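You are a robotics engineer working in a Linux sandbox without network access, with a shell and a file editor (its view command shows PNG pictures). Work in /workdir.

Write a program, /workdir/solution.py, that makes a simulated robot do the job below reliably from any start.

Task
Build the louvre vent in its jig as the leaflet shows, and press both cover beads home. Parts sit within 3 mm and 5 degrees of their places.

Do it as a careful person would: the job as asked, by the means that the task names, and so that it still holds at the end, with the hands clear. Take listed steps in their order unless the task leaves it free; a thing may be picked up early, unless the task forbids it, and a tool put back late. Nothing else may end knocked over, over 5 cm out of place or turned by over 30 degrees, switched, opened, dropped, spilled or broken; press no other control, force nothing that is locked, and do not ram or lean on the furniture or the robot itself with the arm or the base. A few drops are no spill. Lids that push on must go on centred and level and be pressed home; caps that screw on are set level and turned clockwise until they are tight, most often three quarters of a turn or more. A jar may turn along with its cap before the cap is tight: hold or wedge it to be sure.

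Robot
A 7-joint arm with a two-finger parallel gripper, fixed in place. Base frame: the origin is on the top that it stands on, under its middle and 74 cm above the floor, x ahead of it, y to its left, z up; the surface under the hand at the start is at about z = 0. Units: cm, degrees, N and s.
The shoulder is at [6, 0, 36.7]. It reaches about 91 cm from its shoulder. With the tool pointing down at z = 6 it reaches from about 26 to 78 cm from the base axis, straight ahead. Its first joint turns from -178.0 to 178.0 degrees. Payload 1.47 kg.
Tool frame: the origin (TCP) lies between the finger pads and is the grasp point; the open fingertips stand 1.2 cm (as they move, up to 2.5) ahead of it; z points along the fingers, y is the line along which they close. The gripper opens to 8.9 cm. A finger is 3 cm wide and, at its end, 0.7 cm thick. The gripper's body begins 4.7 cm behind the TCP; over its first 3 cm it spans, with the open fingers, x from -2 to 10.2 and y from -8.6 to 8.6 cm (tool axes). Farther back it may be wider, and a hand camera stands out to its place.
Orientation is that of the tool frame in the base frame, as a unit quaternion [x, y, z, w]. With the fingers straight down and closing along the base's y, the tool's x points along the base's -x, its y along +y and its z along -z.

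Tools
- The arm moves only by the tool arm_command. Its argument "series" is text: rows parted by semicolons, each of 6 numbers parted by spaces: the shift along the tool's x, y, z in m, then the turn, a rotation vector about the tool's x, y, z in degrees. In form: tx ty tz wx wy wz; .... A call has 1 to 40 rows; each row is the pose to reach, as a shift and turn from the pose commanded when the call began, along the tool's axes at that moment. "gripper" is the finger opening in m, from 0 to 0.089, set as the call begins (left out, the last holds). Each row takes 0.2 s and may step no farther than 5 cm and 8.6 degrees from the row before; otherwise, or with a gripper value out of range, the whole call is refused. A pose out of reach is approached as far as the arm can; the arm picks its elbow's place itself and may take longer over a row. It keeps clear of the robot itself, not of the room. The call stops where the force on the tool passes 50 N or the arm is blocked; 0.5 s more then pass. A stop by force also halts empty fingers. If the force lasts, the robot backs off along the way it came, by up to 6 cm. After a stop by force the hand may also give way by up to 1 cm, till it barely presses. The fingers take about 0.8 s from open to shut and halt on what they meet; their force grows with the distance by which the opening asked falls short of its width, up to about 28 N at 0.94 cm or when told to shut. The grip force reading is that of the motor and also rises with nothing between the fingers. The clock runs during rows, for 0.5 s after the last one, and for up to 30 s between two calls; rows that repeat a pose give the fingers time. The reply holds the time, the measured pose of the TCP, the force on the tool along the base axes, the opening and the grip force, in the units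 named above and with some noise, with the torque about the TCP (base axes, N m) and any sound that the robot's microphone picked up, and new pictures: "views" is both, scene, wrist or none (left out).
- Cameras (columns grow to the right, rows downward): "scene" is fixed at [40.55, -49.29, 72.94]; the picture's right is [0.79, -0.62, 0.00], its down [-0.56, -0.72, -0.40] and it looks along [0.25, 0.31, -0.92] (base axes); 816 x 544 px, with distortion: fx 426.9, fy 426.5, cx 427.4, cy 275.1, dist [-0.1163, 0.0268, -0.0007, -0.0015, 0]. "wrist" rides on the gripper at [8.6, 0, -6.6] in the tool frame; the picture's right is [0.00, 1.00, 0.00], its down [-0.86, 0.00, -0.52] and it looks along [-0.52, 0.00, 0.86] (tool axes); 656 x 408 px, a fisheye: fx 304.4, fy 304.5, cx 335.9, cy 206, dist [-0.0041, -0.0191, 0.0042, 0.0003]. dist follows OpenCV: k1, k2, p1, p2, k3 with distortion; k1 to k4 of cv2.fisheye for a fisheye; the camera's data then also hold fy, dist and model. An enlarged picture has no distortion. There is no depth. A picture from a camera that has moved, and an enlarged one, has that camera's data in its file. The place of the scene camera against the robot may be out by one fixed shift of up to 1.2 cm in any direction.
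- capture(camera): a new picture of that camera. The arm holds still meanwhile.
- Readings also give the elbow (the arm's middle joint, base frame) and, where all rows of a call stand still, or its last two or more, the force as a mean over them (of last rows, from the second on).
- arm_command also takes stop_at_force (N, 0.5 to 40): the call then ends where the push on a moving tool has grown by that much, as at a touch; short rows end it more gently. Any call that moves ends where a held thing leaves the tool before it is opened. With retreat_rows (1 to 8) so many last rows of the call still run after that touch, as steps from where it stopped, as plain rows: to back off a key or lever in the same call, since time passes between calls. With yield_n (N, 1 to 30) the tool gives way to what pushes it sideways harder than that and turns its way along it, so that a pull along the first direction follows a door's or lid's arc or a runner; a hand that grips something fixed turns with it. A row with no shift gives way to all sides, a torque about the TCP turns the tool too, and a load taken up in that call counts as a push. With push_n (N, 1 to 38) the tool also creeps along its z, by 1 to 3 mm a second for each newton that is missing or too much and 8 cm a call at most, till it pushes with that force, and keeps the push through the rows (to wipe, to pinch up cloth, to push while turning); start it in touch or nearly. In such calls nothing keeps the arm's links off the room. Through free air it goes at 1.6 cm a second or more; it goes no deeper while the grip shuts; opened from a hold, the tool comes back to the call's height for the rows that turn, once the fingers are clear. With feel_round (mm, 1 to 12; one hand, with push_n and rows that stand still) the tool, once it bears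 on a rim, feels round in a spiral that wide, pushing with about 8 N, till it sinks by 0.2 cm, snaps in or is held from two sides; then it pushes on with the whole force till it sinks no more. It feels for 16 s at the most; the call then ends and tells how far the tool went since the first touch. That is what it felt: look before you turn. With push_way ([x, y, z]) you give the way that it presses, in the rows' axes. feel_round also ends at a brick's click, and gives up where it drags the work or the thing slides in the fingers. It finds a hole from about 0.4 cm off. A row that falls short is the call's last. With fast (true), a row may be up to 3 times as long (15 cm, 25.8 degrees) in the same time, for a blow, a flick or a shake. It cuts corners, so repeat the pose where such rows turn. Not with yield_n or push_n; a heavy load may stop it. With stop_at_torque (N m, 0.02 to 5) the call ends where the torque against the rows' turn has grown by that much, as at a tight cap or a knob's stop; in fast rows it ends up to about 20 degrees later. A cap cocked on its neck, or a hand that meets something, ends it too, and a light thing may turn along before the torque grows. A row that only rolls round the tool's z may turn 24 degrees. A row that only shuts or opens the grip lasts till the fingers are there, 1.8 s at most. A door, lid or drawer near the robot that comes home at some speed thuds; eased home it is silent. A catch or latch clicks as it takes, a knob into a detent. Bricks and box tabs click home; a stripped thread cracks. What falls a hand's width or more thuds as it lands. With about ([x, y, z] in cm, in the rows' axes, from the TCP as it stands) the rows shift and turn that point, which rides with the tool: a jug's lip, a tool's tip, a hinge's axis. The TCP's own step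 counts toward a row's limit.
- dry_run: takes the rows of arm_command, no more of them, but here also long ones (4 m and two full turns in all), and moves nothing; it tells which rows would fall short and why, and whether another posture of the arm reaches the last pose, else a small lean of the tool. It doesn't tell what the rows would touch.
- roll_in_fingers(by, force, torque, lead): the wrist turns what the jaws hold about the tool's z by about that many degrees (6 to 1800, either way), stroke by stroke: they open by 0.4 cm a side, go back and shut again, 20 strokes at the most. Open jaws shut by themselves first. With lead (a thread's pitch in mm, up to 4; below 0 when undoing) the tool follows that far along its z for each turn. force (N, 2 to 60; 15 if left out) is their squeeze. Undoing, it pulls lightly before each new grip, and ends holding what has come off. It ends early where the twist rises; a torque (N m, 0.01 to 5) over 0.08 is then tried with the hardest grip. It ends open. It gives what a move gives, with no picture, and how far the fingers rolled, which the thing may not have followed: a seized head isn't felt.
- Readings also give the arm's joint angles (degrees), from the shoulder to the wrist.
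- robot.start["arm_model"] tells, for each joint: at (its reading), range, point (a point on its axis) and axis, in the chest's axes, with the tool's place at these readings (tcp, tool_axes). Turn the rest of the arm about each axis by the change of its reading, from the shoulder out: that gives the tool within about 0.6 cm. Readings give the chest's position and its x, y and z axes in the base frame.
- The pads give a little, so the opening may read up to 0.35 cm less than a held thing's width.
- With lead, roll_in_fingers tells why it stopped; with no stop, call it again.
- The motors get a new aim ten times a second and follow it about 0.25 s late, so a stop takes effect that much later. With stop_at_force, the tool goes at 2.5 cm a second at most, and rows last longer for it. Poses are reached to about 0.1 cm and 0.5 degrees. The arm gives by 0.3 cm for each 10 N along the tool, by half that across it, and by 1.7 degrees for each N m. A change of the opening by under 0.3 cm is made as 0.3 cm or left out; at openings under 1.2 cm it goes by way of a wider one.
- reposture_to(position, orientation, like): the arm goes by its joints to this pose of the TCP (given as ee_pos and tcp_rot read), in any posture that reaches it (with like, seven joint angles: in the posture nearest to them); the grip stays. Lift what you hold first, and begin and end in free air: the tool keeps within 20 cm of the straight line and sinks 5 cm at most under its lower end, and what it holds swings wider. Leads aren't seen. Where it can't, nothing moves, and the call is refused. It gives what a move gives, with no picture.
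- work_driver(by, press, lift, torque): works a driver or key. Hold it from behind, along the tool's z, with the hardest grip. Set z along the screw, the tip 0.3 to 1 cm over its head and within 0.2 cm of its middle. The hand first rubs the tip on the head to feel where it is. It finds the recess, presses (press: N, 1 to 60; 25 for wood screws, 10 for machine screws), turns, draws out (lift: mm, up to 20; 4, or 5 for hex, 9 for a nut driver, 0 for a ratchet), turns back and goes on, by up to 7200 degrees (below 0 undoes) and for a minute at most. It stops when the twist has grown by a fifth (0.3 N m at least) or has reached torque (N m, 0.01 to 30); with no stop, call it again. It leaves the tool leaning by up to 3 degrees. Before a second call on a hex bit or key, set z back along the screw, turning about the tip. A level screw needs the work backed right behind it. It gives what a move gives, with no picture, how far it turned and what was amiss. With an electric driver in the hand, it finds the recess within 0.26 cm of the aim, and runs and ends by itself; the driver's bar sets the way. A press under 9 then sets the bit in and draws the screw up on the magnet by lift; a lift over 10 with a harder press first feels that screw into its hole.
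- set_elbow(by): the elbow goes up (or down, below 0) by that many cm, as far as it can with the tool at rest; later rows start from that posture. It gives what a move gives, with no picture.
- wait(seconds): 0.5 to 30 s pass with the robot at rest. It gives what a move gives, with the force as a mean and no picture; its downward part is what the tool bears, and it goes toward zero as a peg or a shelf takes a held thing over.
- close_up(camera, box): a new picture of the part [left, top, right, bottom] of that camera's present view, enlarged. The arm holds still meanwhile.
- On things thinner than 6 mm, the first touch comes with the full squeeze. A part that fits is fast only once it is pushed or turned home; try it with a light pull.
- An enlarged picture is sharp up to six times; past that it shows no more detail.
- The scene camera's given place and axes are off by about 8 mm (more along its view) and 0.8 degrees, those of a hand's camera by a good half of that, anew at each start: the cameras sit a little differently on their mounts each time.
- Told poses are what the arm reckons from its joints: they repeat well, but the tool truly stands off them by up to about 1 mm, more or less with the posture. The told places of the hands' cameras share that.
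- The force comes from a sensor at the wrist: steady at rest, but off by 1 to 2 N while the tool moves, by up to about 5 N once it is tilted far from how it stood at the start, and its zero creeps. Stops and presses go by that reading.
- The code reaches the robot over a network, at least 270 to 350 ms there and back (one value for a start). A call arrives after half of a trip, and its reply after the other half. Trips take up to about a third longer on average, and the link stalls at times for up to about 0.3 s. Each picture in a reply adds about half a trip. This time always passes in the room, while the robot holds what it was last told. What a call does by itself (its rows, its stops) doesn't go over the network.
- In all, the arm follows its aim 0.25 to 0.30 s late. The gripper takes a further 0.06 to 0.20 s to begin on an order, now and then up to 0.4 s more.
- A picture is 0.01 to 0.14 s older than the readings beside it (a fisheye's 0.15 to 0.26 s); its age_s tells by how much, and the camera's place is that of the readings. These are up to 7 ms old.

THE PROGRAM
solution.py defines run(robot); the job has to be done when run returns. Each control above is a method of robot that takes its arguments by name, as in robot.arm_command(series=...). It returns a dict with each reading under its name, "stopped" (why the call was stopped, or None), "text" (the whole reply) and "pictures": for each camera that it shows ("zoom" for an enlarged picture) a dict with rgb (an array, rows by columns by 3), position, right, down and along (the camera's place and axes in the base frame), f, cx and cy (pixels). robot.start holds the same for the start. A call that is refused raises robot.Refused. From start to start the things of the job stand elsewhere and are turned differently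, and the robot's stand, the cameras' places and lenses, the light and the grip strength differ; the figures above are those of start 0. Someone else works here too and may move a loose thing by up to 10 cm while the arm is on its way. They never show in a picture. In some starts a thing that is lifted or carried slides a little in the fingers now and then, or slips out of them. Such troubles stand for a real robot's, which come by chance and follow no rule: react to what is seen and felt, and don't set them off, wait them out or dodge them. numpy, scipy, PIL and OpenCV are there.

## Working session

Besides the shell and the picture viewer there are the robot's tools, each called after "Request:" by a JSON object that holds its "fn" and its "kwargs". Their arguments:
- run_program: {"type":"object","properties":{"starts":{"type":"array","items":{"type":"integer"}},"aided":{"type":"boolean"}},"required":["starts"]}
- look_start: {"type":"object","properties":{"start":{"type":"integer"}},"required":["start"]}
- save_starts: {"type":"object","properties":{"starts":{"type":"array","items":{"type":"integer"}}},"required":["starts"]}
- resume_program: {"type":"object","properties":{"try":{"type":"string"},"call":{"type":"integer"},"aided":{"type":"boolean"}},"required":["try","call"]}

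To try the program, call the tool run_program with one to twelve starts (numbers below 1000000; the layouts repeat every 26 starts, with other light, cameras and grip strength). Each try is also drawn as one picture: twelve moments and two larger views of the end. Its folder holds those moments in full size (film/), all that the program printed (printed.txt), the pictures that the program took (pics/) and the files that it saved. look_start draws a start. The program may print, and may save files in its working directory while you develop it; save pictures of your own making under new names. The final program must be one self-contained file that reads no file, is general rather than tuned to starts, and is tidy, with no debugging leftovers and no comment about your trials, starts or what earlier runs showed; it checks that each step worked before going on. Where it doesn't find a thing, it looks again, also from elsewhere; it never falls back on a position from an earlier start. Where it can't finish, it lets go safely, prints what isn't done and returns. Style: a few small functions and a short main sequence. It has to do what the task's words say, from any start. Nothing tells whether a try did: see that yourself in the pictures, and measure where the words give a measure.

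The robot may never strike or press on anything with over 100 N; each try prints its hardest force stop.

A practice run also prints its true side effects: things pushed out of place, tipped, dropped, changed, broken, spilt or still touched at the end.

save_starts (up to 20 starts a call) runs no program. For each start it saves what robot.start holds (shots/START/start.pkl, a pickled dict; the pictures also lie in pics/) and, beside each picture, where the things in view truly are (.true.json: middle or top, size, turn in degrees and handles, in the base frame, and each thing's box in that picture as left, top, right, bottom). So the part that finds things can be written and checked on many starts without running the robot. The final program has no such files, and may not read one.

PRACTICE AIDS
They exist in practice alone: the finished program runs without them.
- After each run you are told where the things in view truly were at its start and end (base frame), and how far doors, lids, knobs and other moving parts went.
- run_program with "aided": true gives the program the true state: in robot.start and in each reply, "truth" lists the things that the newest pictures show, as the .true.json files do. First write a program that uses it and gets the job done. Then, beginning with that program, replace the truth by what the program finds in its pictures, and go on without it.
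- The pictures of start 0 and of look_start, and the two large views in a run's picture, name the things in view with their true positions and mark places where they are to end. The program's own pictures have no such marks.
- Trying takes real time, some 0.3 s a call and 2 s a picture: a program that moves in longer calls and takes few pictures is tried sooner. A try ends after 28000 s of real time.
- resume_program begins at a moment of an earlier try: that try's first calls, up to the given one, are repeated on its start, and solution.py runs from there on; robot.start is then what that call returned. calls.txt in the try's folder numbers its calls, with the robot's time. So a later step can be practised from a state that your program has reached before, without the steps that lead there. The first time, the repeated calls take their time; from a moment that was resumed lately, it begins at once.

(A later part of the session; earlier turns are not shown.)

```bash
cd /workdir && cat src/40_scene.py
```

```text
# ---------------------------------------------------------------- the scene

ROUGHLY = np.array([1.0, 0.7, 0.25, 2.0, 1.0, 3.0])
NEARLY = np.array([0.25, 0.25, 0.1, 0.3, 0.3, 0.8])
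CLOSELY = np.array([0.08, 0.08, 0.06, 0.15, 0.15, 0.2])
ROLLS = (0, 45, 90, -45)
EITHER_WAY = [np.eye(4), turn(z=180)]
PLAIN = {shape.name: shape for shape in (PLAIN_SIDE, END, SLAT, BEAD)}


class Part:
    """A part of the kit. Its `state` is "racked", "loose" or "built in"."""

    def __init__(self, shape, pose, state="loose"):
        self.shape, self.pose, self.name, self.state = shape, pose, shape.name, state

    def boxes(self):
        return moved(self.pose, self.shape.boxes)

    def corners(self, pose=None):
        return apply(self.pose if pose is None else pose, self.shape.corners)

    def footprint(self):
        frame = shift(*self.corners().mean(0)) @ turn(z=heading(self.pose))
        return frame, np.ptp(apply(inv(frame), self.corners()), axis=0)


def joined(parts, frame):
    """The parts as one rigid shape in a frame."""
    shape = Shape("group", None, JIG.size, [], moved(inv(frame), [b for part in parts for b in part.boxes()]))
    poses = [inv(frame) @ part.pose for part in parts]
    shape.samples = np.vstack([part.shape.samples @ pose[:3, :3].T + np.outer([1, 0, 0, 0], pose[:3, 3])
                               for part, pose in zip(parts, poses)])
    return shape


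def face(shape, quarters):
    """The frame of one of a part's four long faces, that face's width and the depth below it."""
    width, depth = np.roll(shape.size[1:], quarters)
    return shift(z=-shape.size[2] / 2) @ turn(x=90 * quarters) @ shift(z=depth / 2), width, depth


def rolled(shape, angle):
    """The turn of a part about the line along its middle."""
    return shift(z=-shape.size[2] / 2) @ turn(x=angle) @ shift(z=shape.size[2] / 2)


def roll_of(pose):
    return np.degrees(np.arctan2(pose[2, 1], pose[2, 2]))


def pegs_seen(views, pose):
    """How much the places of a bead's pegs look like light wood, where they are in sight."""
    total = 0.0
    for view in views:
        tips, top = apply(pose, PEG_TIPS), apply(pose, [(x, 0, -0.5) for x in (-7, -2, 2, 7)])
        shown = ~hidden(view.pose()[:3, 3], tips, view.blockers + moved(pose, BEAD.boxes, 0.15))
        peg, body = (sample(view.image, view.project(points)) for points in (tips, top))
        wooden = (peg[:, 0] - peg[:, 2] > 0.2) & (peg[:, 1] - np.median(body[:, 1]) > 0.25)
        total += (wooden - 0.5) @ shown
    return total


def recognise(views, fields, part, boxes):
    """The shape and pose of a part that lies about where it is thought to, and the share of its edges found."""
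    plain = PLAIN[part.name]
    outline, cover = max((match_outline(views, fields, plain, part.pose @ rolled(plain, roll)) for roll in ROLLS),
                         key=lambda match: match[1])
    if cover <= 0:
        return part.shape, part.pose, 0
    guesses = [outline, part.pose] + [outline @ rolled(plain, roll - roll_of(outline)) for roll in ROLLS]
    pose, share = max((fit(views, plain, guess, [0.3, 0.2, 0.2, 2, 0.5, 0.5], boxes) for guess in guesses),
                      key=lambda found: found[1])
    ways = sorted((pose, pose @ rolled(plain, 180)), key=lambda way: -way[2, 2])
    if part.name == "side":
        fits = [(shape, *fit(views, shape, way @ spin, CLOSELY, boxes))
                for shape in SIDES.values() for way in ways for spin in EITHER_WAY]
        return max(fits, key=lambda found: found[2])
    return plain, max(ways, key=lambda way: pegs_seen(views, way)) if plain is BEAD else ways[0], share


class Scene:
    """What the hand's camera has found out about the bench."""

    def __init__(self, robot, arm):
        self.robot, self.arm = robot, arm
        self.lens = robot.start["pictures"]["wrist"]
        self.mount, self.error = inv(arm.tcp) @ camera_pose(self.lens), np.eye(4)
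        self.fixtures, self.card, self.parts = STAND + [BENCH], [], []
        self.jig = self.bench = self.chart = None

    def named(self, name):
        return [part for part in self.parts if part.name == name]

    def boxes(self, *but):
        return self.fixtures + self.card + [b for part in self.parts if part not in but for b in part.boxes()]

    def look(self, points=None):
        """An enlarged picture that takes in the points."""
        frame, size = [111, 0, 561, 408], np.array(self.lens["rgb"].shape[1::-1])
        if points is not None:
            seen = apply(inv(self.arm.tcp @ self.mount @ self.error), points)
            angles = unit(seen[:, :2] + 1e-9) * np.arctan2(norm(seen[:, :2], axis=1), seen[:, 2])[:, None]
            pixels = np.clip(self.lens["f"] * angles + (self.lens["cx"], self.lens["cy"]), (125, 14), size - (110, 20))
            frame = [int(v) for v in (*pixels.min(0) - 14, *pixels.max(0) + 14)]
        picture = self.robot.close_up(camera="wrist", box=frame)["pictures"]["zoom"]
        picture["position"] = (self.arm.tcp @ self.mount)[:3, 3]
        blockers = moved(self.arm.tcp, hand_boxes(self.arm.opening)) + moved(np.eye(4), [STAND[0], POLE], 0.3)
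        return View(picture, self.error, blockers + self.card)

    def view(self, points, distance=17, but=(), unlike=(), bearing=UP):
        """Looks at the points from a handy place, about in the given bearing and unlike earlier views."""
        goals, penalties = [], []
        for yaw, pitch, more in product(range(0, 360, 30), (-25, 0, 20, 40), (0, 8)):
            goals.append(shift(*points.mean(0)) @ turn(z=yaw) @ DOWN @ turn(y=pitch) @ shift(z=-distance - more))
            camera = goals[-1] @ self.mount
            ray = unit(camera[:3, 3] - points.mean(0))
            penalties.append(3 * hidden(camera[:3, 3], points + 0.3 * UP, self.boxes(*but)).mean()
                             + 8 * (1 - ray @ bearing) + more / 16
                             + sum(max(0, 4 - norm(difference(view.told, camera)[3:]) / 25) for view in unlike))
        for k, posture in self.arm.ranked(goals, penalties):
            if self.arm.room(posture[None], self.boxes()) > 2.5:
                self.arm.travel(goals[k], posture, self.boxes())
                return self.look(points)
        raise Trouble("there is no place to look from")

    def sweep(self, first=-100):
        """Pictures of the whole bench, from a ring around the robot."""
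        views = []
        for bearing in range(first, 115, 26):
            goal = shift(*SHOULDER) @ turn(z=bearing) @ shift(42, 0, 41) @ DOWN @ turn(y=20)
            self.arm.travel(goal, next(self.arm.ranked([goal], [0]))[1], self.boxes())
            views.append(self.look())
        return views

    def find_jig(self, views):
        """Finds the jig, and with it all that is fixed to the bench, and the leaflet."""
        self.bench = bench_tint(views)
        score, jig = Chart(views, self.bench, (30, 8), 60).best("grey", 30, 20.8, 1.2)
        if score < 0.9:
            raise Trouble("the jig is not to be seen")
        jig[2, 3] = 0
        if jig[:2, 1] @ (jig[:2, 3] - SHOULDER) < 0:
            jig = jig @ turn(z=180)
        self.note_jig(fit(views, JIG, jig, [1, 1, 0.2, 0.3, 0.3, 2])[0])
        leaflet, share = fit(views, LEAFLET, self.jig @ shift(-4, 22.7), [5, 1.5, 0.2, 0.3, 0.3, 2.5])
        self.card = moved(leaflet, LEAFLET.boxes, 0.3)
        if share < 0.25:
            self.card = moved(self.jig @ shift(-4, 22), [(m, h + [8, 0, 0]) for m, h in LEAFLET.boxes])
        for view in views:
            view.blockers += self.card

    def note_jig(self, jig):
        self.jig = shift(*jig[:2, 3]) @ turn(z=heading(jig))
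        self.fixtures = STAND + [BENCH] + moved(self.jig, JIG.boxes + RESTS + [RACK, WALL])

    def calibrate(self, far):
        """Finds the camera's true place on the hand from pictures of the jig from all round."""
        corners, near = rectangle(15, 10.4, 1), []
        for _ in range(5):
            near.append(self.view(apply(self.jig, corners * 1.05), 15, unlike=near))
        seen = [apply(inv(view.pose()) @ fit([view], JIG, self.jig, [0.6, 0.6, 0.6, 0.5, 0.5, 1])[0], corners)
                for view in near]

        def misfit(x):
            true = apply(self.jig @ shift(*x[6:8]) @ turn(z=x[8]), corners)
            return np.r_[np.ravel([apply(view.told @ offset(x[:6]), points) - true
                                   for view, points in zip(near, seen)]), 0.2 * x[:6]]

        x = least_squares(misfit, np.zeros(9), loss="soft_l1", f_scale=0.1).x
        self.error[:], jig = offset(x[:6]), self.jig @ shift(*x[6:8]) @ turn(z=x[8])
        for _ in range(2):
            jig, share = fit(near + far, JIG, jig, [0.15, 0.15, 0.01, 0.02, 0.02, 0.4], [], [0.5] * 6)
        if share < 0.4:
            raise Trouble("the jig's edges are not clear in the pictures")
        self.note_jig(jig)

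    def survey(self):
        """Finds the jig and all the parts."""
        views = self.sweep()
        self.find_jig(views)
        self.parts = [Part(shape, None) for shape in (PLAIN_SIDE, PLAIN_SIDE, END, END, BEAD, BEAD)]
        self.parts += [Part(SLAT, self.jig @ slot, "racked") for slot in SLOTS]
        self.find_loose_parts(views)
        self.calibrate(views)
        for slat, slot in zip(self.named("slat"), SLOTS):
            slat.pose = self.jig @ slot
        self.find_loose_parts(views)

    def find_loose_parts(self, views):
        """Finds roughly where each loose part lies: standing or on its flank, on the bench or higher up."""
        self.chart = Chart(views, self.bench, (30, 8), 85)
        known = [part for part in self.parts if part.state != "loose"]
        for part in [part for part in self.parts if part.state == "loose"]:
            plain, best = PLAIN[part.name], (-np.inf, None)
            taken = [other.footprint() for other in known if other.shape.tint == plain.tint]
            for floor, quarters in product((0, 4.8), (0, 1)):
                frame, width, height = face(plain, quarters)
                if best[0] < 1.1:
                    score, top = self.chart.best(plain.tint, plain.size[0], width, floor + max(height, 1.5), taken)
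                    best = max(best, (score, top @ inv(frame)), key=lambda match: match[0])
            part.pose = fit(views, plain, best[1], ROUGHLY)[0]
            known.append(part)

    def locate(self, part):
        """Looks closely at a loose part from two sides. If it is not there, searches the bench again."""
        for attempt in range(3):
            if attempt:
                self.find_loose_parts(self.sweep(9 * attempt - 113))
            middle, across = part.corners().mean(0), turn(z=heading(part.pose))[:3, 1]
            points = middle + (part.corners() - middle) * 1.1
            views = [self.view(points, 17 + 2 * attempt, [part], bearing=unit(UP + lean * across))
                     for lean in (-0.5, 0.5)]
            known = [other.corners() for other in self.parts if other is not part and other.shape.tint == part.shape.tint]
            fields = [likeness(view, self.bench, part.shape.tint, known) for view in views]
            shape, pose, share = recognise(views, fields, part, self.boxes(part))
            if share > 0.7 and clearance(skin(moved(pose, shape.boxes), 1), self.fixtures) > -0.6 - (shape is SLAT):
                part.shape, part.pose = shape, pose
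                return
        raise Trouble(f"a {part.name} is not to be found")
```

```bash
cd /workdir && cat src/50_plan.py
```

```text
# ---------------------------------------------------------------- where the parts belong

class Place:
    """A part's place in the vent, and the parts that hold it there.

    `way` lists the part's offsets from the place on its way in: just above it, in the mouth,
    and on down. `aside` leads from the first of these to a spot where both are in sight.
    `play` is about how far the part may be off and still go in.
    """

    def __init__(self, pose, mates, way, aside, play=0.12):
        self.pose, self.mates, self.way, self.aside, self.play = pose, mates, way, aside, play

    def entry(self):
        return [shift(*self.aside) @ self.pose @ self.way[0]] + [self.pose @ step for step in self.way]


def hand_of(side):
    return 1 if side.shape is SIDES[1] else -1


def spanning(sides, x, z):
    """The frame midway between the near and the far side, at (x, z) of theirs."""
    near, far = (apply(side.pose, [x, 0, z]) for side in sides)
    return shift(*(near + far) / 2) @ turn(z=heading(sides[0].pose))


def side_place(jig, side):
    """A side goes in with its left end first, and is led down along the jig's two walls."""
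    hand, tilt = hand_of(side), shift(z=-4) @ turn(y=-2) @ shift(z=4)
    way = [shift(0.35, 0.3 * hand, 1.9) @ tilt, shift(0.35, 0.3 * hand, 1.05) @ tilt,
           shift(-0.05, 0.3 * hand, 1.05) @ tilt, shift(-0.05, 0.3 * hand, 0.6),
           shift(-0.02, -0.06 * hand, 0.6), shift(-0.02, -0.04 * hand, -0.03)]
    return Place(jig.pose @ shift(-0.04, -7.12 * hand, 4.8), [jig], way, 4.2 * hand * jig.pose[:3, 1])


def end_place(sides, x):
    return Place(spanning(sides, x, 0) @ turn(z=90), sides, [shift(z=z) for z in (4.3, 3.2, 0)], 0.4 * UP, 0.04)


def slat_place(sides, x):
    """Beside the right end there is no room for the fingers, so that slat is let go early."""
    pose = spanning(sides, x, -1.83) @ turn(y=LEAN) @ shift(z=2.1) @ turn(z=90)
    return Place(pose, sides, [shift(z=z) for z in (5, 3.9, 2.8 * (x == SEATS[0]))], 0.4 * UP)


def bead_place(side):
    way = [shift(z=z) for z in (1.05, 0.5, 0.3)]
    return Place(side.pose @ shift(z=1), [side], way, 4.5 * hand_of(side) * side.pose[:3, 1])


# ---------------------------------------------------------------- planning

# For each kind of part: how deep the fingers may reach down it, and where along it (toward
# the camera) they may take it. The best comes first.
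GRIPS = {"side": ((2.4, 1.7), (0, -3, 3, -6, 6)), "end": ((2.4, 1.7), (1, -1, 3.5, -3.5)),
         "slat": ((1.55, 1.1), (1, -1, 3, -3, 4.5, -4.5)), "bead": ((1.1, 0.75), (PEG, 7.5, 0, -PEG, -7.5))}
CARRY_HEIGHT = 11.5


def upper_face(part):
    """Which of the long faces is up; a bead that leans on its pegs counts as lying on its edge."""
    return max((0, 1, -1, 2), key=lambda k: (part.pose @ face(part.shape, k)[0])[2, 2] + 0.25 * (k % 2))


def withdrawn(tool, distance):
    """The tool's pose drawn back upward in the plane of its fingers."""
    return shift(*distance * unit(UP - tool[2, 1] * tool[:3, 1])) @ tool


class Hold:
    """A way to hold a part: the tool's pose in its frame, before (`reach`) and after (`grasp`) shutting."""

    def __init__(self, shape, quarters, flip, depth, along, pitch, lean, spin):
        depths, places = GRIPS[shape.name]
        frame, self.width, height = face(shape, quarters)
        self.penalty = (abs(along - places[0]) / 4 + (pitch / (15 if height < 1.5 else 25)) ** 2
                        + abs(lean) / 8 + 1.5 * (depth < depths[0]))
        if quarters:
            depth = min(depth + 0.3, height - 0.25)
        depth -= (1.5 if height < 1.5 else 0.5) * abs(np.sin(np.radians(pitch)))
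        tip = frame @ turn(z=flip) @ shift(along, 0, -depth)
        tool = DOWN @ turn(y=pitch) @ shift(z=-fingertip(self.width))
        pivot = 3.4 - depth if shape is SLAT else 0  # a slat tilts in its slot till it lies flat on the pads
        self.reach = spin @ tip @ shift(z=-pivot) @ turn(x=lean) @ shift(z=pivot) @ tool
        self.grasp = tip @ turn(x=0 if shape is SLAT else lean / 2) @ tool
        self.slack = (depth + pivot) * abs(np.sin(np.radians(lean)))


def holds(part, pitches, leans, spins):
    up, (depths, places) = upper_face(part), GRIPS[part.name]
    places = [along for along in places if not (up % 2 and abs(along) == PEG)]
    return [Hold(part.shape, up, *choice) for choice in product((0, 180), depths, places, pitches, leans, spins)]


def raised(pose, part):
    """The part's pose lifted to the carrying height."""
    return shift(z=max(0, CARRY_HEIGHT - part.corners(pose)[:, 2].min())) @ pose


def exits(part, boxes):
    """Ways for a part from where it lies to the carrying height: straight up, or out sideways first."""
    low = shift(z=2.1) @ part.pose
    ways = [[low, raised(low, part)]]
    for distance, angle in product((3, 6, 9, 13), range(0, 360, 45)):
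        out = shift(*apply(turn(z=heading(low) + angle), [distance, 0, 0])) @ low
        ways.append([low, out, raised(out, part)])
    points = skin(part.shape.boxes, 1.0)
    for way in ways:
        if clearance(np.array([apply(p, points) for p in path(way, 1.0)]), boxes) > 0.3:
            yield [part.pose] + way


class Plan:
    """How to take a part, and the way on which it is put down again.

    `entries` are the ways to choose from, each a list of the part's poses, with a penalty.
    """

    def __init__(self, arm, scene, part, choices, entries):
        self.arm, self.part, self.boxes = arm, part, scene.boxes(part)
        self.exits = list(islice(exits(part, self.boxes), 4))
        postures, costs = arm.kinematics.postures([part.pose @ hold.reach for hold in choices])
        costs = costs[:, 0] + [hold.penalty for hold in choices]
        if len(entries) == 1:
            costs += arm.kinematics.postures([entries[0][0][-1] @ hold.grasp for hold in choices])[1][:, 0]
        for k in np.argsort(costs)[:np.isfinite(costs).sum()]:
            self.hold = choices[k]
            if self.can_pick(postures[k]) and self.can_place(entries):
                return
        raise NoWay(f"there is no way to take the {part.name} from where it lies")

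    def can_pick(self, postures):
        tool = self.part.pose @ self.hold.reach
        for gap in (0.7, 0.35):
            self.opening = self.hold.width + 2 * (gap + self.hold.slack)
            self.pick_posture = self.passable([tool, withdrawn(tool, 8)], postures, self.opening, 0.2)
            for way in self.exits if self.pick_posture is not None else []:
                self.exit = [pose @ self.hold.reach for pose in way]
                if self.passable(self.exit, [self.pick_posture], self.hold.width, 0.2) is not None:
                    return True
        return False

    def can_place(self, entries):
        grasp, opening = self.hold.grasp, self.hold.width + 0.7
        entries = [(entry, penalty) for entry, penalty in entries if self.free([entry[-1] @ grasp], opening, 0)]
        if entries:
            postures, costs = self.arm.kinematics.postures([entry[-1] @ grasp for entry, _ in entries])
            costs = costs[:, 0] + [penalty for _, penalty in entries]
            for k in np.argsort(costs)[:np.isfinite(costs).sum()]:
                self.entry = [raised(entries[k][0][0], self.part), *entries[k][0]]
                way = [pose @ grasp for pose in self.entry[::-1]]
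                self.place_posture = self.passable([withdrawn(way[0], 8), *way], postures[k], opening, 0)
                if self.place_posture is not None:
                    return True
        return False

    def free(self, poses, opening, margin):
        points = hand_skin(round(opening, 1))
        return all(clearance(apply(pose, points), self.boxes) >= margin for pose in poses)

    def passable(self, way, postures, opening, margin):
        """The arm's posture at the end of a way of the tool, or None if it cannot go that way."""
        if self.free(path(way), opening, margin):
            for posture in postures:
                followed = self.arm.kinematics.follow(posture, path(way))
                if followed is not None and self.arm.limb_room(followed, self.boxes) > 0.5:
                    return followed[-1]


def plan_to_place(arm, scene, part, place):
    """A plan that takes an upright part straight to its place."""
    if upper_face(part):
        raise NoWay(f"the {part.name} has rolled over")
    leans, spins = (0, -7, 7, -13, 13) if part.shape is SLAT else (0,), EITHER_WAY[:1 if part.name == "side" else 2]
    return Plan(arm, scene, part, holds(part, range(-45, 46, 15), leans, spins), [(place.entry(), 0)])


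def perches(scene, part):
    """Where a part may be put down for a new grip: frames at its foot, with x along it.

    A bead needs room for its pegs: it goes on the vent's two ends, on its two sides or on the rests.
    """
    x, y, _ = part.shape.size / 2
    if part.shape is BEAD:
        slope = 4 * any(bead.state == "built in" for bead in scene.named("bead"))
        frames = [shift(-0.3, across, 4.8) for across in (-2.5, 0, 2.5)]
        frames += [shift(at, 8.2, 4.8) @ turn(x=-slope) @ shift(y=across - 8.2) @ turn(z=90)
                   for at in (-8.8, *SEATS - 0.3) for across in (-4.3, 0, 4.3)]
        frames += [shift(at, 5, 1.1) @ turn(z=90) for at in (-38.5, -36.5, -34.5)]
        frames, patch = [scene.jig @ frame for frame in frames], skin([box(-x, x, -2, 2, 0.2, 10)], 1)
    else:
        patch = skin([box(-x - 1, x + 1, -y - 3.5, y + 3.5, 0.2, 14)], 1)
        frames = [shift(*SHOULDER) @ turn(z=bearing) @ shift(reach) @ turn(z=yaw)
                  for bearing, reach, yaw in product(range(-100, 101, 10), (30, 38, 46, 54), (0, 90))]
        frames = [frame for frame in frames if scene.chart.bare(apply(frame, patch))]
    boxes = scene.boxes(part)
    return [frame @ spin for frame in frames for spin in EITHER_WAY
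            if norm(frame[:2, 3] - SHOULDER) < 60 and clearance(apply(frame, patch), boxes) > 0]


def plan_to_perch(arm, scene, part):
    """A plan that puts a part down within easy reach, a quarter turn nearer to upright.

    It may be let go leaning on an edge, so little that it settles on the face beside it.
    """
    up, entries = upper_face(part), []
    for quarters in (1, -1) if up == 2 else (0,):
        frame, width, depth = face(part.shape, quarters)
        tipping = np.degrees(np.arctan2(width, depth))
        for perch, share in product(perches(scene, part), (-0.75, -0.55, 0.55, 0.75) if up else (0,)):
            edge = np.copysign(width / 2, share)
            pose = perch @ shift(y=-edge) @ turn(x=share * tipping) @ shift(0, edge, depth) @ inv(frame)
            entries.append(([shift(z=1.5) @ pose, pose], abs(share) * 3 + norm(perch - scene.jig) / 40))
    return Plan(arm, scene, part, holds(part, (-30, -15, 0, 15, 30), range(-24, 25, 8), EITHER_WAY[:1]), entries)
```

```bash
cd /workdir && cat src/60_work.py src/70_main.py; cat dev/t_dbg.py dev/env.py dev/mock.py dev/p1.py dev/res.sh dev/ed.py
```

```text
# ---------------------------------------------------------------- handling the parts

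IN_HAND = np.array([0.15, 0.03, 0.08, 0.1, 0.6, 0.1])
IN_PLACE = np.array([0.12, 0.12, 0.12, 0.2, 0.2, 0.2])
DITHER = np.array([(0, 0), (0, 0), (1, 0), (-1, 0), (0, 1), (0, -1), (1.5, 0.5), (-1.5, -0.5), (0, 2), (0, -2)])


class Fitter:
    """Takes parts and puts them in their places."""

    def __init__(self, arm, scene):
        self.arm, self.scene = arm, scene
        self.plan = self.held = None

    def build_in(self, part, find_place):
        """Brings a part to its place. After a mishap it looks for the part and begins anew."""
        for attempt in range(8):
            try:
                if part.state == "loose":
                    self.scene.locate(part)
                place, snaps = find_place(), self.arm.snaps
                try:
                    self.pick(plan_to_place(self.arm, self.scene, part, place))
                except NoWay:
                    self.pick(plan_to_perch(self.arm, self.scene, part))
                    self.put_down()
                    continue
                self.insert(place)
                self.settle(part, place)
                if part.shape is BEAD:
                    self.press_home(part, snaps)
                return
            except Trouble as trouble:
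                print(f"Mishap with a {part.name}: {trouble}.")
                if part.state == "built in":
                    raise
                part.state = "loose"
                self.let_go()
        raise Trouble(f"a {part.name} could not be put in its place")

    def pick(self, plan):
        arm, scene, part, hold = self.arm, self.scene, plan.part, plan.hold
        arm.grip(plan.opening)
        arm.travel(withdrawn(part.pose @ hold.reach, 8), plan.pick_posture, scene.boxes())
        pose, share = fit([scene.look(part.corners())], part.shape, part.pose, NEARLY, scene.boxes(part))
        if share < 0.55:
            raise Trouble("it is not where it was")
        goal, part.pose = pose @ hold.reach, pose
        if arm.touch([withdrawn(goal, 4), goal], spacing=0.5) > 0.3:
            raise Trouble("the fingers met something on their way down")
        arm.grip(0)
        if not -0.45 < arm.opening - hold.width < 0.15 + hold.slack:
            arm.grip(plan.opening)
            raise Trouble("the fingers did not close on it")
        self.plan, self.held = plan, inv(hold.grasp)
        arm.load = moved(self.held, part.shape.boxes)
        plan.exit = [shift(*(goal - plan.exit[0])[:3, 3]) @ pose for pose in plan.exit]
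        arm.move(*plan.exit[1:])

    def holding(self):
        return self.plan is not None and self.arm.opening > self.plan.hold.width - 0.45

    def check_grip(self):
        self.arm.rest()
        if not self.holding():
            raise Trouble("it has slipped out of the fingers")

    def carry(self):
        """Takes the held part to the beginning of its way down."""
        arm, plan = self.arm, self.plan
        self.check_grip()
        arm.travel(plan.entry[0] @ plan.hold.grasp, plan.place_posture, self.scene.boxes(plan.part))
        self.check_grip()

    def release(self):
        arm, plan = self.arm, self.plan
        plan.part.pose, arm.load, self.plan = arm.tcp @ self.held, [], None
        arm.grip(plan.hold.width + 0.7 + plan.hold.slack)
        arm.move(withdrawn(arm.aim, 8))

    def put_down(self):
        """Sets the held part on the perch of its plan."""
        arm = self.arm
        self.carry()
        above, down = (pose @ inv(self.held) for pose in self.plan.entry[1:])
        arm.touch([above], spacing=0.5)
        arm.touch([shift(z=-0.6) @ down], 3, 0.12)
        self.release()

    def let_go(self):
        """Puts back what the hand holds and raises the hand."""
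        arm, plan = self.arm, self.plan
        arm.rest()
        if self.holding():
            arm.move(shift(z=max(0, plan.exit[-1][2, 3] - arm.aim[2, 3])) @ arm.aim)
            arm.travel(plan.exit[-1], plan.pick_posture, self.scene.boxes(plan.part))
            arm.touch(plan.exit[-2::-1])
            self.release()
        elif plan is not None:
            pose = arm.tcp @ self.held
            plan.part.pose = shift(*pose[:2, 3], plan.part.shape.size[2]) @ turn(z=heading(pose))
            arm.load, self.plan = [], None
        arm.line([withdrawn(arm.aim, max(1, 16 - arm.aim[2, 3]))])

    def seat_seen(self, views, part, place, boxes):
        """The place as the views show it, from the parts that make it."""
        others = [b for other in self.scene.parts if other not in (part, *place.mates) for b in other.boxes()]
        return fit(views, joined(place.mates, place.pose), place.pose, IN_PLACE, others + boxes)

    def sight(self, place):
        """Looks at the held part and at its place from one spot; gives the place as seen."""
        arm, scene, part = self.arm, self.scene, self.plan.part
        self.check_grip()
        views = [scene.look()]
        if part.shape is END:
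            views.append(scene.look(apply(arm.tcp @ self.held, rectangle(6.7, 2, 0))))
        pose, share = refit(views, part.shape, arm.tcp @ self.held, IN_HAND)
        seat, found = self.seat_seen(views, part, place, moved(pose, part.shape.boxes))
        if min(share, found) < 0.5:
            raise Trouble("the picture does not show it and its place clearly")
        self.held = inv(arm.tcp) @ pose
        return seat

    def insert(self, place):
        """Leads the held part into its place and lets it go; where it catches, it takes aim anew."""
        arm, part = self.arm, self.plan.part
        self.carry()
        for miss in DITHER:
            arm.move(place.entry()[0] @ inv(self.held))
            seat = self.sight(place) @ shift(*place.play * miss)
            hover, mouth, *down = (seat @ step @ inv(self.held) for step in place.way)
            arm.move(withdrawn(hover, 0.3) @ turn(z=0.7), hover)
            if arm.touch([mouth], 5, 0.15) < 0.3:
                if arm.touch(down, 15, 0.2) < 0.35:
                    self.check_grip()
                    return self.release()
            self.check_grip()
            arm.move(hover)
        raise Trouble("it does not go in")

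    def deviation(self, part, place):
        """How far a part that has been let go stands off its place, or None if it is not to be seen there."""
        self.arm.rest()
        views = [self.scene.look(part.corners(place.pose))]
        seat = self.seat_seen(views, part, place, moved(place.pose, part.shape.boxes))[0]
        fits = [fit(views, part.shape, seat @ shift(z=z), IN_PLACE, self.scene.boxes(part))
                for z in np.arange(0, place.way[-1][2, 3] + 0.7, 0.45)]
        pose, share = max(fits, key=lambda found: found[1])
        return difference(seat, pose) if share > 0.5 else None

    def settle(self, part, place):
        """Checks that a part is down in its place, and pushes it on if it has stopped short."""
        for attempt in range(4):
            off = self.deviation(part, place)
            if off is None or abs(off[:2]).max() > 0.3:
                raise Trouble("it has not stayed in its place")
            part.pose = place.pose
            if part.shape is BEAD or off[2] < 0.22:
                part.state = "built in"
                return
            self.push_on(part, place, off[2], 8 + 6 * attempt)
        raise Trouble("it does not go all the way down")

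    def fingertips_over(self, spot, height):
        """Brings the shut fingertips above a spot, a frame with z up; gives the tool's pose there."""
        arm, goals, penalties = self.arm, [], []
        for flip, pitch in product((0, 180), range(-45, 46, 15)):
            tip = spot @ turn(z=flip) @ shift(z=1.5 * abs(np.sin(np.radians(pitch))))
            goals.append(tip @ DOWN @ turn(y=pitch) @ shift(z=-fingertip(0)))
            penalties.append((pitch / 20) ** 2)
        arm.grip(0)
        for k, posture in arm.ranked([shift(z=height) @ goal for goal in goals], penalties):
            if arm.room(posture[None], self.scene.boxes()) > 1 and arm.kinematics.follow(posture, [goals[k]]) is not None:
                arm.travel(shift(z=height) @ goals[k], posture, self.scene.boxes())
                return goals[k]
        raise Trouble("the fingertips cannot get there")

    def push_on(self, part, place, proud, force):
        """Pushes a part that stands proud along its way in, with the fingertips on its top."""
        arm, axis = self.arm, place.pose[:3, 2]
        top = apply(place.pose, [0, 0, 0]) + 0.3 * abs(place.pose[2, 1]) * UP
        goal = self.fingertips_over(shift(*top) @ turn(z=heading(place.pose)), proud + 4)
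        arm.move(shift(*(proud + 0.3) * axis + 0.3 * UP) @ goal)
        arm.touch([shift(*proud * axis) @ goal, shift(*-0.2 * axis) @ goal], force, 0.15)
        arm.move(shift(z=9) @ arm.aim)
        arm.grip(3)

    def press_home(self, bead, snaps):
        """Presses a bead over both its pegs, harder each round, until it has been heard to snap."""
        arm = self.arm
        for deeper in (0, 0.15, 0.3):
            for x in (PEG, -PEG):
                goal = self.fingertips_over(bead.pose @ shift(x), 3)
                arm.touch([shift(z=-0.3) @ goal], 5)
                arm.push(-UP, 38)
                if deeper:
                    arm.line([shift(z=-deeper) @ arm.aim], 0.05)
                arm.move(shift(z=3) @ goal)
            if arm.snaps > snaps:
                return
        raise Trouble("a bead has not snapped home")


# ---------------------------------------------------------------- the job

def build(scene, fitter):
    """The leaflet's steps: the sides, the ends, the slats from right to left, the beads."""
    jig = Part(JIG, scene.jig)
    for side in scene.named("side"):
        fitter.build_in(side, lambda: side_place(jig, side))
    sides = sorted(scene.named("side"), key=hand_of, reverse=True)
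    for end, x in zip(scene.named("end"), (SOCKET, -SOCKET)):
        fitter.build_in(end, lambda: end_place(sides, x))
    for slat, x in zip(scene.named("slat"), SEATS):
        fitter.build_in(slat, lambda: slat_place(sides, x))
    for bead in scene.named("bead"):
        scene.locate(bead)
    for bead, side in zip(sorted(scene.named("bead"), key=lambda bead: bead.pose[2, 2]), sides):
        fitter.build_in(bead, lambda: bead_place(side))


def run(robot):
    arm = Arm(robot)
    scene = Scene(robot, arm)
    fitter = Fitter(arm, scene)
    try:
        scene.survey()
        build(scene, fitter)
        print("The vent is built and both beads have snapped home.")
    except Trouble as trouble:
        left = [part.name for part in scene.parts if part.state != "built in"]
        print(f"The vent is not finished: {trouble}. Not built in: {', '.join(left) or 'no part'}.")
    fitter.let_go()


# ---- dev only
import pickle, time, traceback, base64, zlib, sys
np.set_printoptions(precision=2, suppress=True, linewidth=170)
FITS,VIEWS,CHECK,LOG=[],[],[],[]
DBG={'on':False}
RESUME=None
def say(*a): LOG.append(' '.join(str(x) for x in a))
_print=print
def print(*a): say('PRINT',*a);_print(*a)
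_fit=fit
def fit(views,shape,guess,spread,boxes=(),camera_spread=()):
    pose,share=_fit(views,shape,guess,spread,boxes,camera_spread)
    if DBG['on']:
        say(f"  fit#{len(FITS)} {shape.name} v{[v.n for v in views]} {share:.2f} d={difference(guess,pose)}")
        FITS.append(dict(views=[v.n for v in views],shape=shape.name,samples=shape.samples.astype(np.float32) if shape.name=='group' else None,sboxes=shape.boxes,
                         hand=1 if shape is SIDES[1] else -1 if shape is SIDES[-1] else 0,guess=guess,spread=spread,boxes=list(boxes),pose=pose,share=share))
    return pose,share
_look=Scene.look
def look(self,*a,**k):
    v=_look(self,*a,**k);v.n=len(VIEWS);v.tcp=self.arm.tcp;v.opening=self.arm.opening;VIEWS.append(v);return v
Scene.look=look
def dump(**more):
    out=[]
    for v in VIEWS:
        d=dict(v.__dict__);d['image']=cv2.imencode('.png',np.clip(np.exp(d['image'])-11.5,0,255).astype(np.uint8))[1];out.append(d)
    pickle.dump(dict(views=out,fits=FITS,v8=True,**more),open('log.pkl','wb'));open('log.txt','w').write('\n'.join(LOG)+'\n')
class Counting:
    def __init__(s,robot): s.r,s.n,s.start,s.Refused=robot,0,robot.start,robot.Refused
    def __getattr__(s,name):
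        def call(**k):
            r=getattr(s.r,name)(**k);s.n+=1
            if r.get('stopped'): say('   STOP',s.n,name,r['stopped'],r.get('ft_force'))
            if 'heard:' in r.get('text',''): say('   HEARD',s.n,r['text'].partition('heard:')[2].strip()[:60])
            return r
        return call
_note=Arm.note
def note(self,reply):
    _note(self,reply);self.time=reply.get('time_s')
Arm.note=note
def trace(cls,name,info=None):
    f=getattr(cls,name)
    def g(self,*a,**k):
        r=f(self,*a,**k);arm=getattr(self,'arm',self)
        say(f' {name} c{arm.robot.n} t{arm.time}',info(self,a,r) if info else '');return r
    setattr(cls,name,g)
rollof=lambda p:round(np.degrees(np.arctan2(p[2,1],p[2,2])))
trace(Arm,'touch',lambda s,a,r:f'left {r:.2f} {difference(s.tcp,a[0][-1])} F{s.force}')
trace(Arm,'push',lambda s,a,r:f'z {s.tcp[2,3]:.2f} F{s.force}')
trace(Arm,'grip',lambda s,a,r:f'{a[0]:.2f} -> {s.opening}')
trace(Scene,'locate',lambda s,a,r:f'{a[0].name} {a[0].corners().mean(0)} yaw {heading(a[0].pose):.1f} roll {rollof(a[0].pose)} pitch {np.degrees(a[0].pose[2,0]):.1f}')
trace(Fitter,'pick',lambda s,a,r:f'grasp {difference(DOWN if a[0].hold.grasp[0,0]>0 else turn(z=180)@DOWN,a[0].hold.grasp)} to {a[0].entry[-1][:3,3]} roll {rollof(a[0].entry[-1])}')
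trace(Fitter,'sight',lambda s,a,r:f'slid {difference(inv(s.plan.hold.grasp),s.held)} seat {difference(a[0].pose,r)}')
trace(Fitter,'deviation',lambda s,a,r:r)
for _n in ('release','put_down','let_go','push_on','press_home'): trace(Fitter,_n)
SH={'s1':SIDES[1],'s-1':SIDES[-1],'sp':PLAIN_SIDE,'e':END,'b':BEAD,'l':SLAT}
def checkpoint(arm,sc,label):
    arm.rest()
    lens={k:(v if k!='rgb' else v.shape) for k,v in sc.lens.items()}
    st=dict(n=arm.robot.n,label=label,kin=dict(arm.kinematics.__dict__),aim=arm.aim,lens=lens,chart=dict(places=sc.chart.places[:1,:1],blue=np.round(sc.chart.blue*8).astype(np.uint8)),
            scene={k:v for k,v in sc.__dict__.items() if k not in('robot','arm','lens','parts','chart')},
            parts=[{**p.__dict__,'shape':[k for k,v in SH.items() if v is p.shape][0]} for p in sc.parts])
    CHECK.append((st['n'],label,pickle.dumps(st)));say(f'== {label} call {st["n"]} t={arm.time}')
_build_in=Fitter.build_in
def build_in(self,part,*a):
    DBG['on']=True
    if part.state!='built in': checkpoint(self.arm,self.scene,part.name);_build_in(self,part,*a)
Fitter.build_in=build_in
STATE={}
_ainit,_sinit=Arm.__init__,Scene.__init__
def ainit(arm,robot):
    if RESUME is None: return _ainit(arm,robot)
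    st=STATE['st']=pickle.loads(zlib.decompress(base64.b64decode(RESUME)));robot.n=st['n']
    arm.robot=robot;arm.kinematics=Kinematics.__new__(Kinematics);arm.kinematics.__dict__.update(st['kin'])
    arm.snaps=0;arm.note(robot.start);arm.aim,arm.load=st['aim'],[]
def sinit(sc,robot,arm):
    STATE['sc']=sc
    if RESUME is None: return _sinit(sc,robot,arm)
    st=STATE['st'];sc.__dict__.update(st['scene']);sc.robot,sc.arm=robot,arm;sc.lens={**st['lens'],'rgb':np.zeros(st['lens']['rgb'],np.uint8)}
    sc.chart=Chart.__new__(Chart);sc.chart.places,sc.chart.blue=st['chart']['places'],st['chart']['blue'].astype(np.float32)/8
    sc.parts=[];sc.survey=lambda:None
    for d in st['parts']:
        p=Part.__new__(Part);p.__dict__.update(d);p.shape=SH[d['shape']];sc.parts.append(p)
Arm.__init__,Scene.__init__=ainit,sinit
_run=run
def run(robot):
    try: _run(Counting(robot))
    except Exception: print(traceback.format_exc())
    sc=STATE['sc'];say('cam',difference(np.eye(4),sc.error),'t',sc.arm.time);dump(jig=sc.jig,check=CHECK)
import sys,pickle,glob,json,time
for _f in sorted(glob.glob('/workdir/src/*.py')): exec(compile(open(_f).read(),_f,'exec'))
sys.path.insert(0,'/workdir/dev')
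from mt import mont
np.set_printoptions(precision=2,suppress=True,linewidth=170)
def bgr(view): return np.clip(np.exp(view.image)-12,0,255).astype(np.uint8)[:,:,::-1].copy()
def draw(view,items,boxes=(),scale=1):
    im=cv2.resize(bgr(view),None,fx=scale,fy=scale,interpolation=cv2.INTER_CUBIC)
    for shape,pose in items:
        other=[b for s,p in items if p is not pose for b in moved(p,s.boxes)]
        pts,n,_=view.edges(shape,pose,list(boxes)+other)
        if not len(pts): continue
        px=view.project(apply(pose,pts));gap,cl=view.nearest_edges(px,n,1.5)
        for p,g,c in zip(px,gap,cl):
            q=(p+.5)*scale-.5
            cv2.circle(im,(int(q[0]*16),int(q[1]*16)),10,(0,255,0) if c>.15 and abs(g)<1.5 else (0,0,255),-1,cv2.LINE_AA,4)
    return im
def truth(start):
    T=[]
    for f in glob.glob(f'/workdir/shots/{start%26}/pics/*.true.json'):
        for t in json.load(open(f))['things']:
            if not any(u['centre']==t['centre'] for u in T): T.append(t)
    return T
def unplain(o,err):
    if isinstance(o,dict) and o.get('isview'):
        v=View.__new__(View);v.__dict__.update(o);v.image=v.image.astype(np.float32)
        if err is not None: v.error=err
        return v
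    if isinstance(o,dict): return {k:unplain(v,err) for k,v in o.items()}
    if isinstance(o,(list,tuple)): return [unplain(v,err) for v in o]
    return o
def load(run,share=True):
    return unplain(pickle.load(open(f'/workdir/runs/{run}/log.pkl','rb')),np.eye(4) if share else None)
def log(run):
    f=glob.glob(f'/workdir/runs/{run}*/log.pkl')[0];L=pickle.load(open(f,'rb'));V=[]
    for d in L['views']:
        v=View.__new__(View);v.__dict__.update(d)
        im=cv2.imdecode(d['image'],cv2.IMREAD_UNCHANGED).astype(np.float32);v.image=np.log(im+12) if L.get('v8') else im/65535*3.3+2.4;V.append(v)
    L['views']=V
    for f in L['fits']:
        if f['shape']=='group':
            s=Shape('group',None,JIG.size,[],f['sboxes']);s.samples=f['samples']
        else: s={'side':SIDES.get(f['hand'],PLAIN_SIDE),'end':END,'bead':BEAD,'slat':SLAT,'jig':JIG,'leaflet':LEAFLET}[f['shape']]
        f['S']=s;f['V']=[V[k] for k in f['views']]
    return L
def over(L,n,scale=1,last=None):
    v=L['views'][n];fs=[f for f in L['fits'] if n in f['views']]
    if last: fs=fs[-last:]
    im=cv2.resize(bgr(v),None,fx=scale,fy=scale,interpolation=cv2.INTER_CUBIC)
    for f in fs:
        pts,nn,_=v.edges(f['S'],f['pose'],f['boxes'])
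        if not len(pts): continue
        px=v.project(apply(f['pose'],pts));gap,cl=v.nearest_edges(px,nn,1.5)
        for p,g,c in zip(px,gap,cl):
            q=(p+.5)*scale-.5
            cv2.circle(im,(int(q[0]*16),int(q[1]*16)),12,(0,255,0) if c>.15 and abs(g)<1.5 else (0,0,255),-1,cv2.LINE_AA,4)
    cv2.putText(im,str(n),(5,20),0,.7,(0,255,255),2)
    return im
from env import *
class Mock:
    class Refused(Exception): pass
    def __init__(s,n):
        s.start=pickle.load(open(f'/workdir/shots/{n}/start.pkl','rb'));s.k=Kinematics(s.start)
        s.q=np.array(s.start['joint angles']);s.T=s.k.forward(s.q[None])[0][0];s.w=8.9;s.n=0
    def reply(s):
        s.n+=1
        return {'ee_pos':s.T[:3,3].tolist(),'tcp_rot':Rotation.from_matrix(s.T[:3,:3]).as_quat().tolist(),'joint angles':s.q.tolist(),'gripper_width':s.w,'ft_force':[0,0,0],'stopped':None,'text':''}
    def wait(s,seconds): return s.reply()
    def reposture_to(s,position,orientation,like):
        s.T=shift(*position);s.T[:3,:3]=Rotation.from_quat(orientation).as_matrix();s.q=np.array(like);return s.reply()
    def arm_command(s,series,gripper=None,**k):
        if gripper is not None: s.w=gripper*100
        T0=s.T
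        for row in series.split(';'):
            s.T=T0@offset(np.array(row.split(),float)*[100,100,100,1,1,1])
            q,c=s.k.solve(s.T[None],s.q[None],15)
            if not np.isfinite(c[0]): print('   MOCK: row unreachable',s.T[:3,3])
            s.q=q[0]
        return s.reply()
    def close_up(s,camera,box):
        p=dict(s.start['pictures']['wrist']);T0=shift(*s.start['ee_pos']);T0[:3,:3]=Rotation.from_quat(s.start['tcp_rot']).as_matrix()
        C=s.T@inv(T0)@camera_pose(p);p.update(position=C[:3,3],right=C[:3,0],down=C[:3,1],along=C[:3,2],rgb=p['rgb'][:8,:8])
        return {'pictures':{'zoom':p}}
def scene(n):
    r=Mock(n);arm=Arm(r);sc=Scene(r,arm);T=truth(n)
    sl=[t for t in T if 'slat' in t['name']];R=turn(z=sl[0]['yaw'])
    c=min(sl,key=lambda t:np.dot(t['centre'],R[:3,0]))['centre'];sc.jig=J=shift(c[0],c[1],0)@R@shift(-21.8,-5,0)
    lf=[t for t in T if 'leaf' in t['name']]
    L=shift(*lf[0]['centre'][:2])@turn(z=lf[0]['yaw']) if lf else J@shift(-3,23)
    sc.card=moved(L,LEAFLET.boxes,.3);sc.note_jig(J)
    hand=-1
    for name in ('side','end','bead'):
        for t in T:
            if name in t['name']:
                P=shift(*t['centre'][:2],t['foot_top_z'][1])@turn(z=t['yaw']+(90 if name=='end' else 0))
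                sc.parts.append(Part({'side':SIDES[hand],'end':END,'bead':BEAD}[name],P))
                if name=='side': hand=-hand
    sc.parts+=[Part(SLAT,J@s,"racked") for s in SLOTS]
    return r,arm,sc
from mock import *
ROLL={4:90,8:90,11:90,16:46,17:46,13:180}
def desc(pl):
    G=pl.hold.reach;T=pl.part.pose@G;E=pl.entry[-1]@pl.hold.grasp
    s=f"{pl.part.name[:2]}:{pl.hold.penalty:.1f}"
    if pl.hold.penalty>1: s+=f"(p{np.degrees(np.arcsin(T[2,0])):.0f} l{np.degrees(np.arcsin(T[2,1])):.0f}>{np.degrees(np.arcsin(E[2,1])):.0f})"
    return s+('x' if len(pl.exit)>3 else '')
for n in map(int,sys.argv[1:]):
    r,arm,sc=scene(n);sc.chart=type('C',(),{'bare':lambda s,p:True})();t0=time.time();J=Part(JIG,sc.jig);out=f'{n}:'
    P=lambda name:[p for p in sc.parts if p.name==name]
    for b,t in zip(P('bead'),[t for t in truth(n) if 'bead' in t['name']]):
        if t['tilt']>20:
            c=shift(*t['centre'][:2])@turn(z=t['yaw'])@turn(x=t['tilt'])@shift(z=.5);b.pose=shift(z=0-b.corners(c)[:,2].min())@c
            out+=f" [roll {t['tilt']} foot {t['foot_top_z']}]"
    def do(part,place):
        global out
        for k in range(3):
            try: pl=plan_to_place(arm,sc,part,place);out+=' '+desc(pl);break
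            except NoWay:
                t1=time.time()
                try: pl=plan_to_perch(arm,sc,part)
                except NoWay: out+=f' {part.name}:FAIL';break
                e=pl.entry[-1];part.pose=e;k=upper_face(part) if abs(e[2,2])<.5 else 0
                roll=np.degrees(np.arctan2(e[2,1],e[2,2]))
                out+=f' PARK[{desc(pl)} at {difference(sc.jig,e)[:3].round(1)} roll {roll:.0f} {time.time()-t1:.0f}s]'
                F,w,d=face(part.shape,k);m=part.corners().mean(0)
                part.pose=shift(m[0],m[1],part.corners()[:,2].min()+d)@turn(z=heading(e))@inv(F)
        part.pose=place.pose;part.state="built in"
    for s in P('side'): do(s,side_place(J,s))
    sides=sorted(P('side'),key=lambda s:s.shape is SIDES[-1])
    for e,x in zip(P('end'),(SOCKET,-SOCKET)): do(e,end_place(sides,x))
    for s,x in zip(P('slat'),SEATS): do(s,slat_place(sides,x))
    for b,s in zip(sorted(P('bead'),key=lambda b:b.pose[2,2]),sides): do(b,bead_place(s))
    print(out,f'{time.time()-t0:.0f}s',flush=True)
#!/bin/bash
# res.sh RUNPREFIX CALL tail...
cd /workdir; python3 - "$1" "$2" > /tmp/resume.py <<'P'
import sys,glob,pickle,base64,zlib
L=pickle.load(open(glob.glob(f'/workdir/runs/{sys.argv[1]}*/log.pkl')[0],'rb'))
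c=[c for c in L['check'] if c[0]==int(sys.argv[2])][0]
print('RESUME=%r'%base64.b64encode(zlib.compress(c[2])))
P
shift 2; ./build.sh dev/t_dbg.py /tmp/resume.py "$@"
def sub(f,a,b):
    f='/workdir/src/'+f;s=open(f).read();assert s.count(a)==1,(f,s.count(a),a);open(f,'w').write(s.replace(a,b))
```

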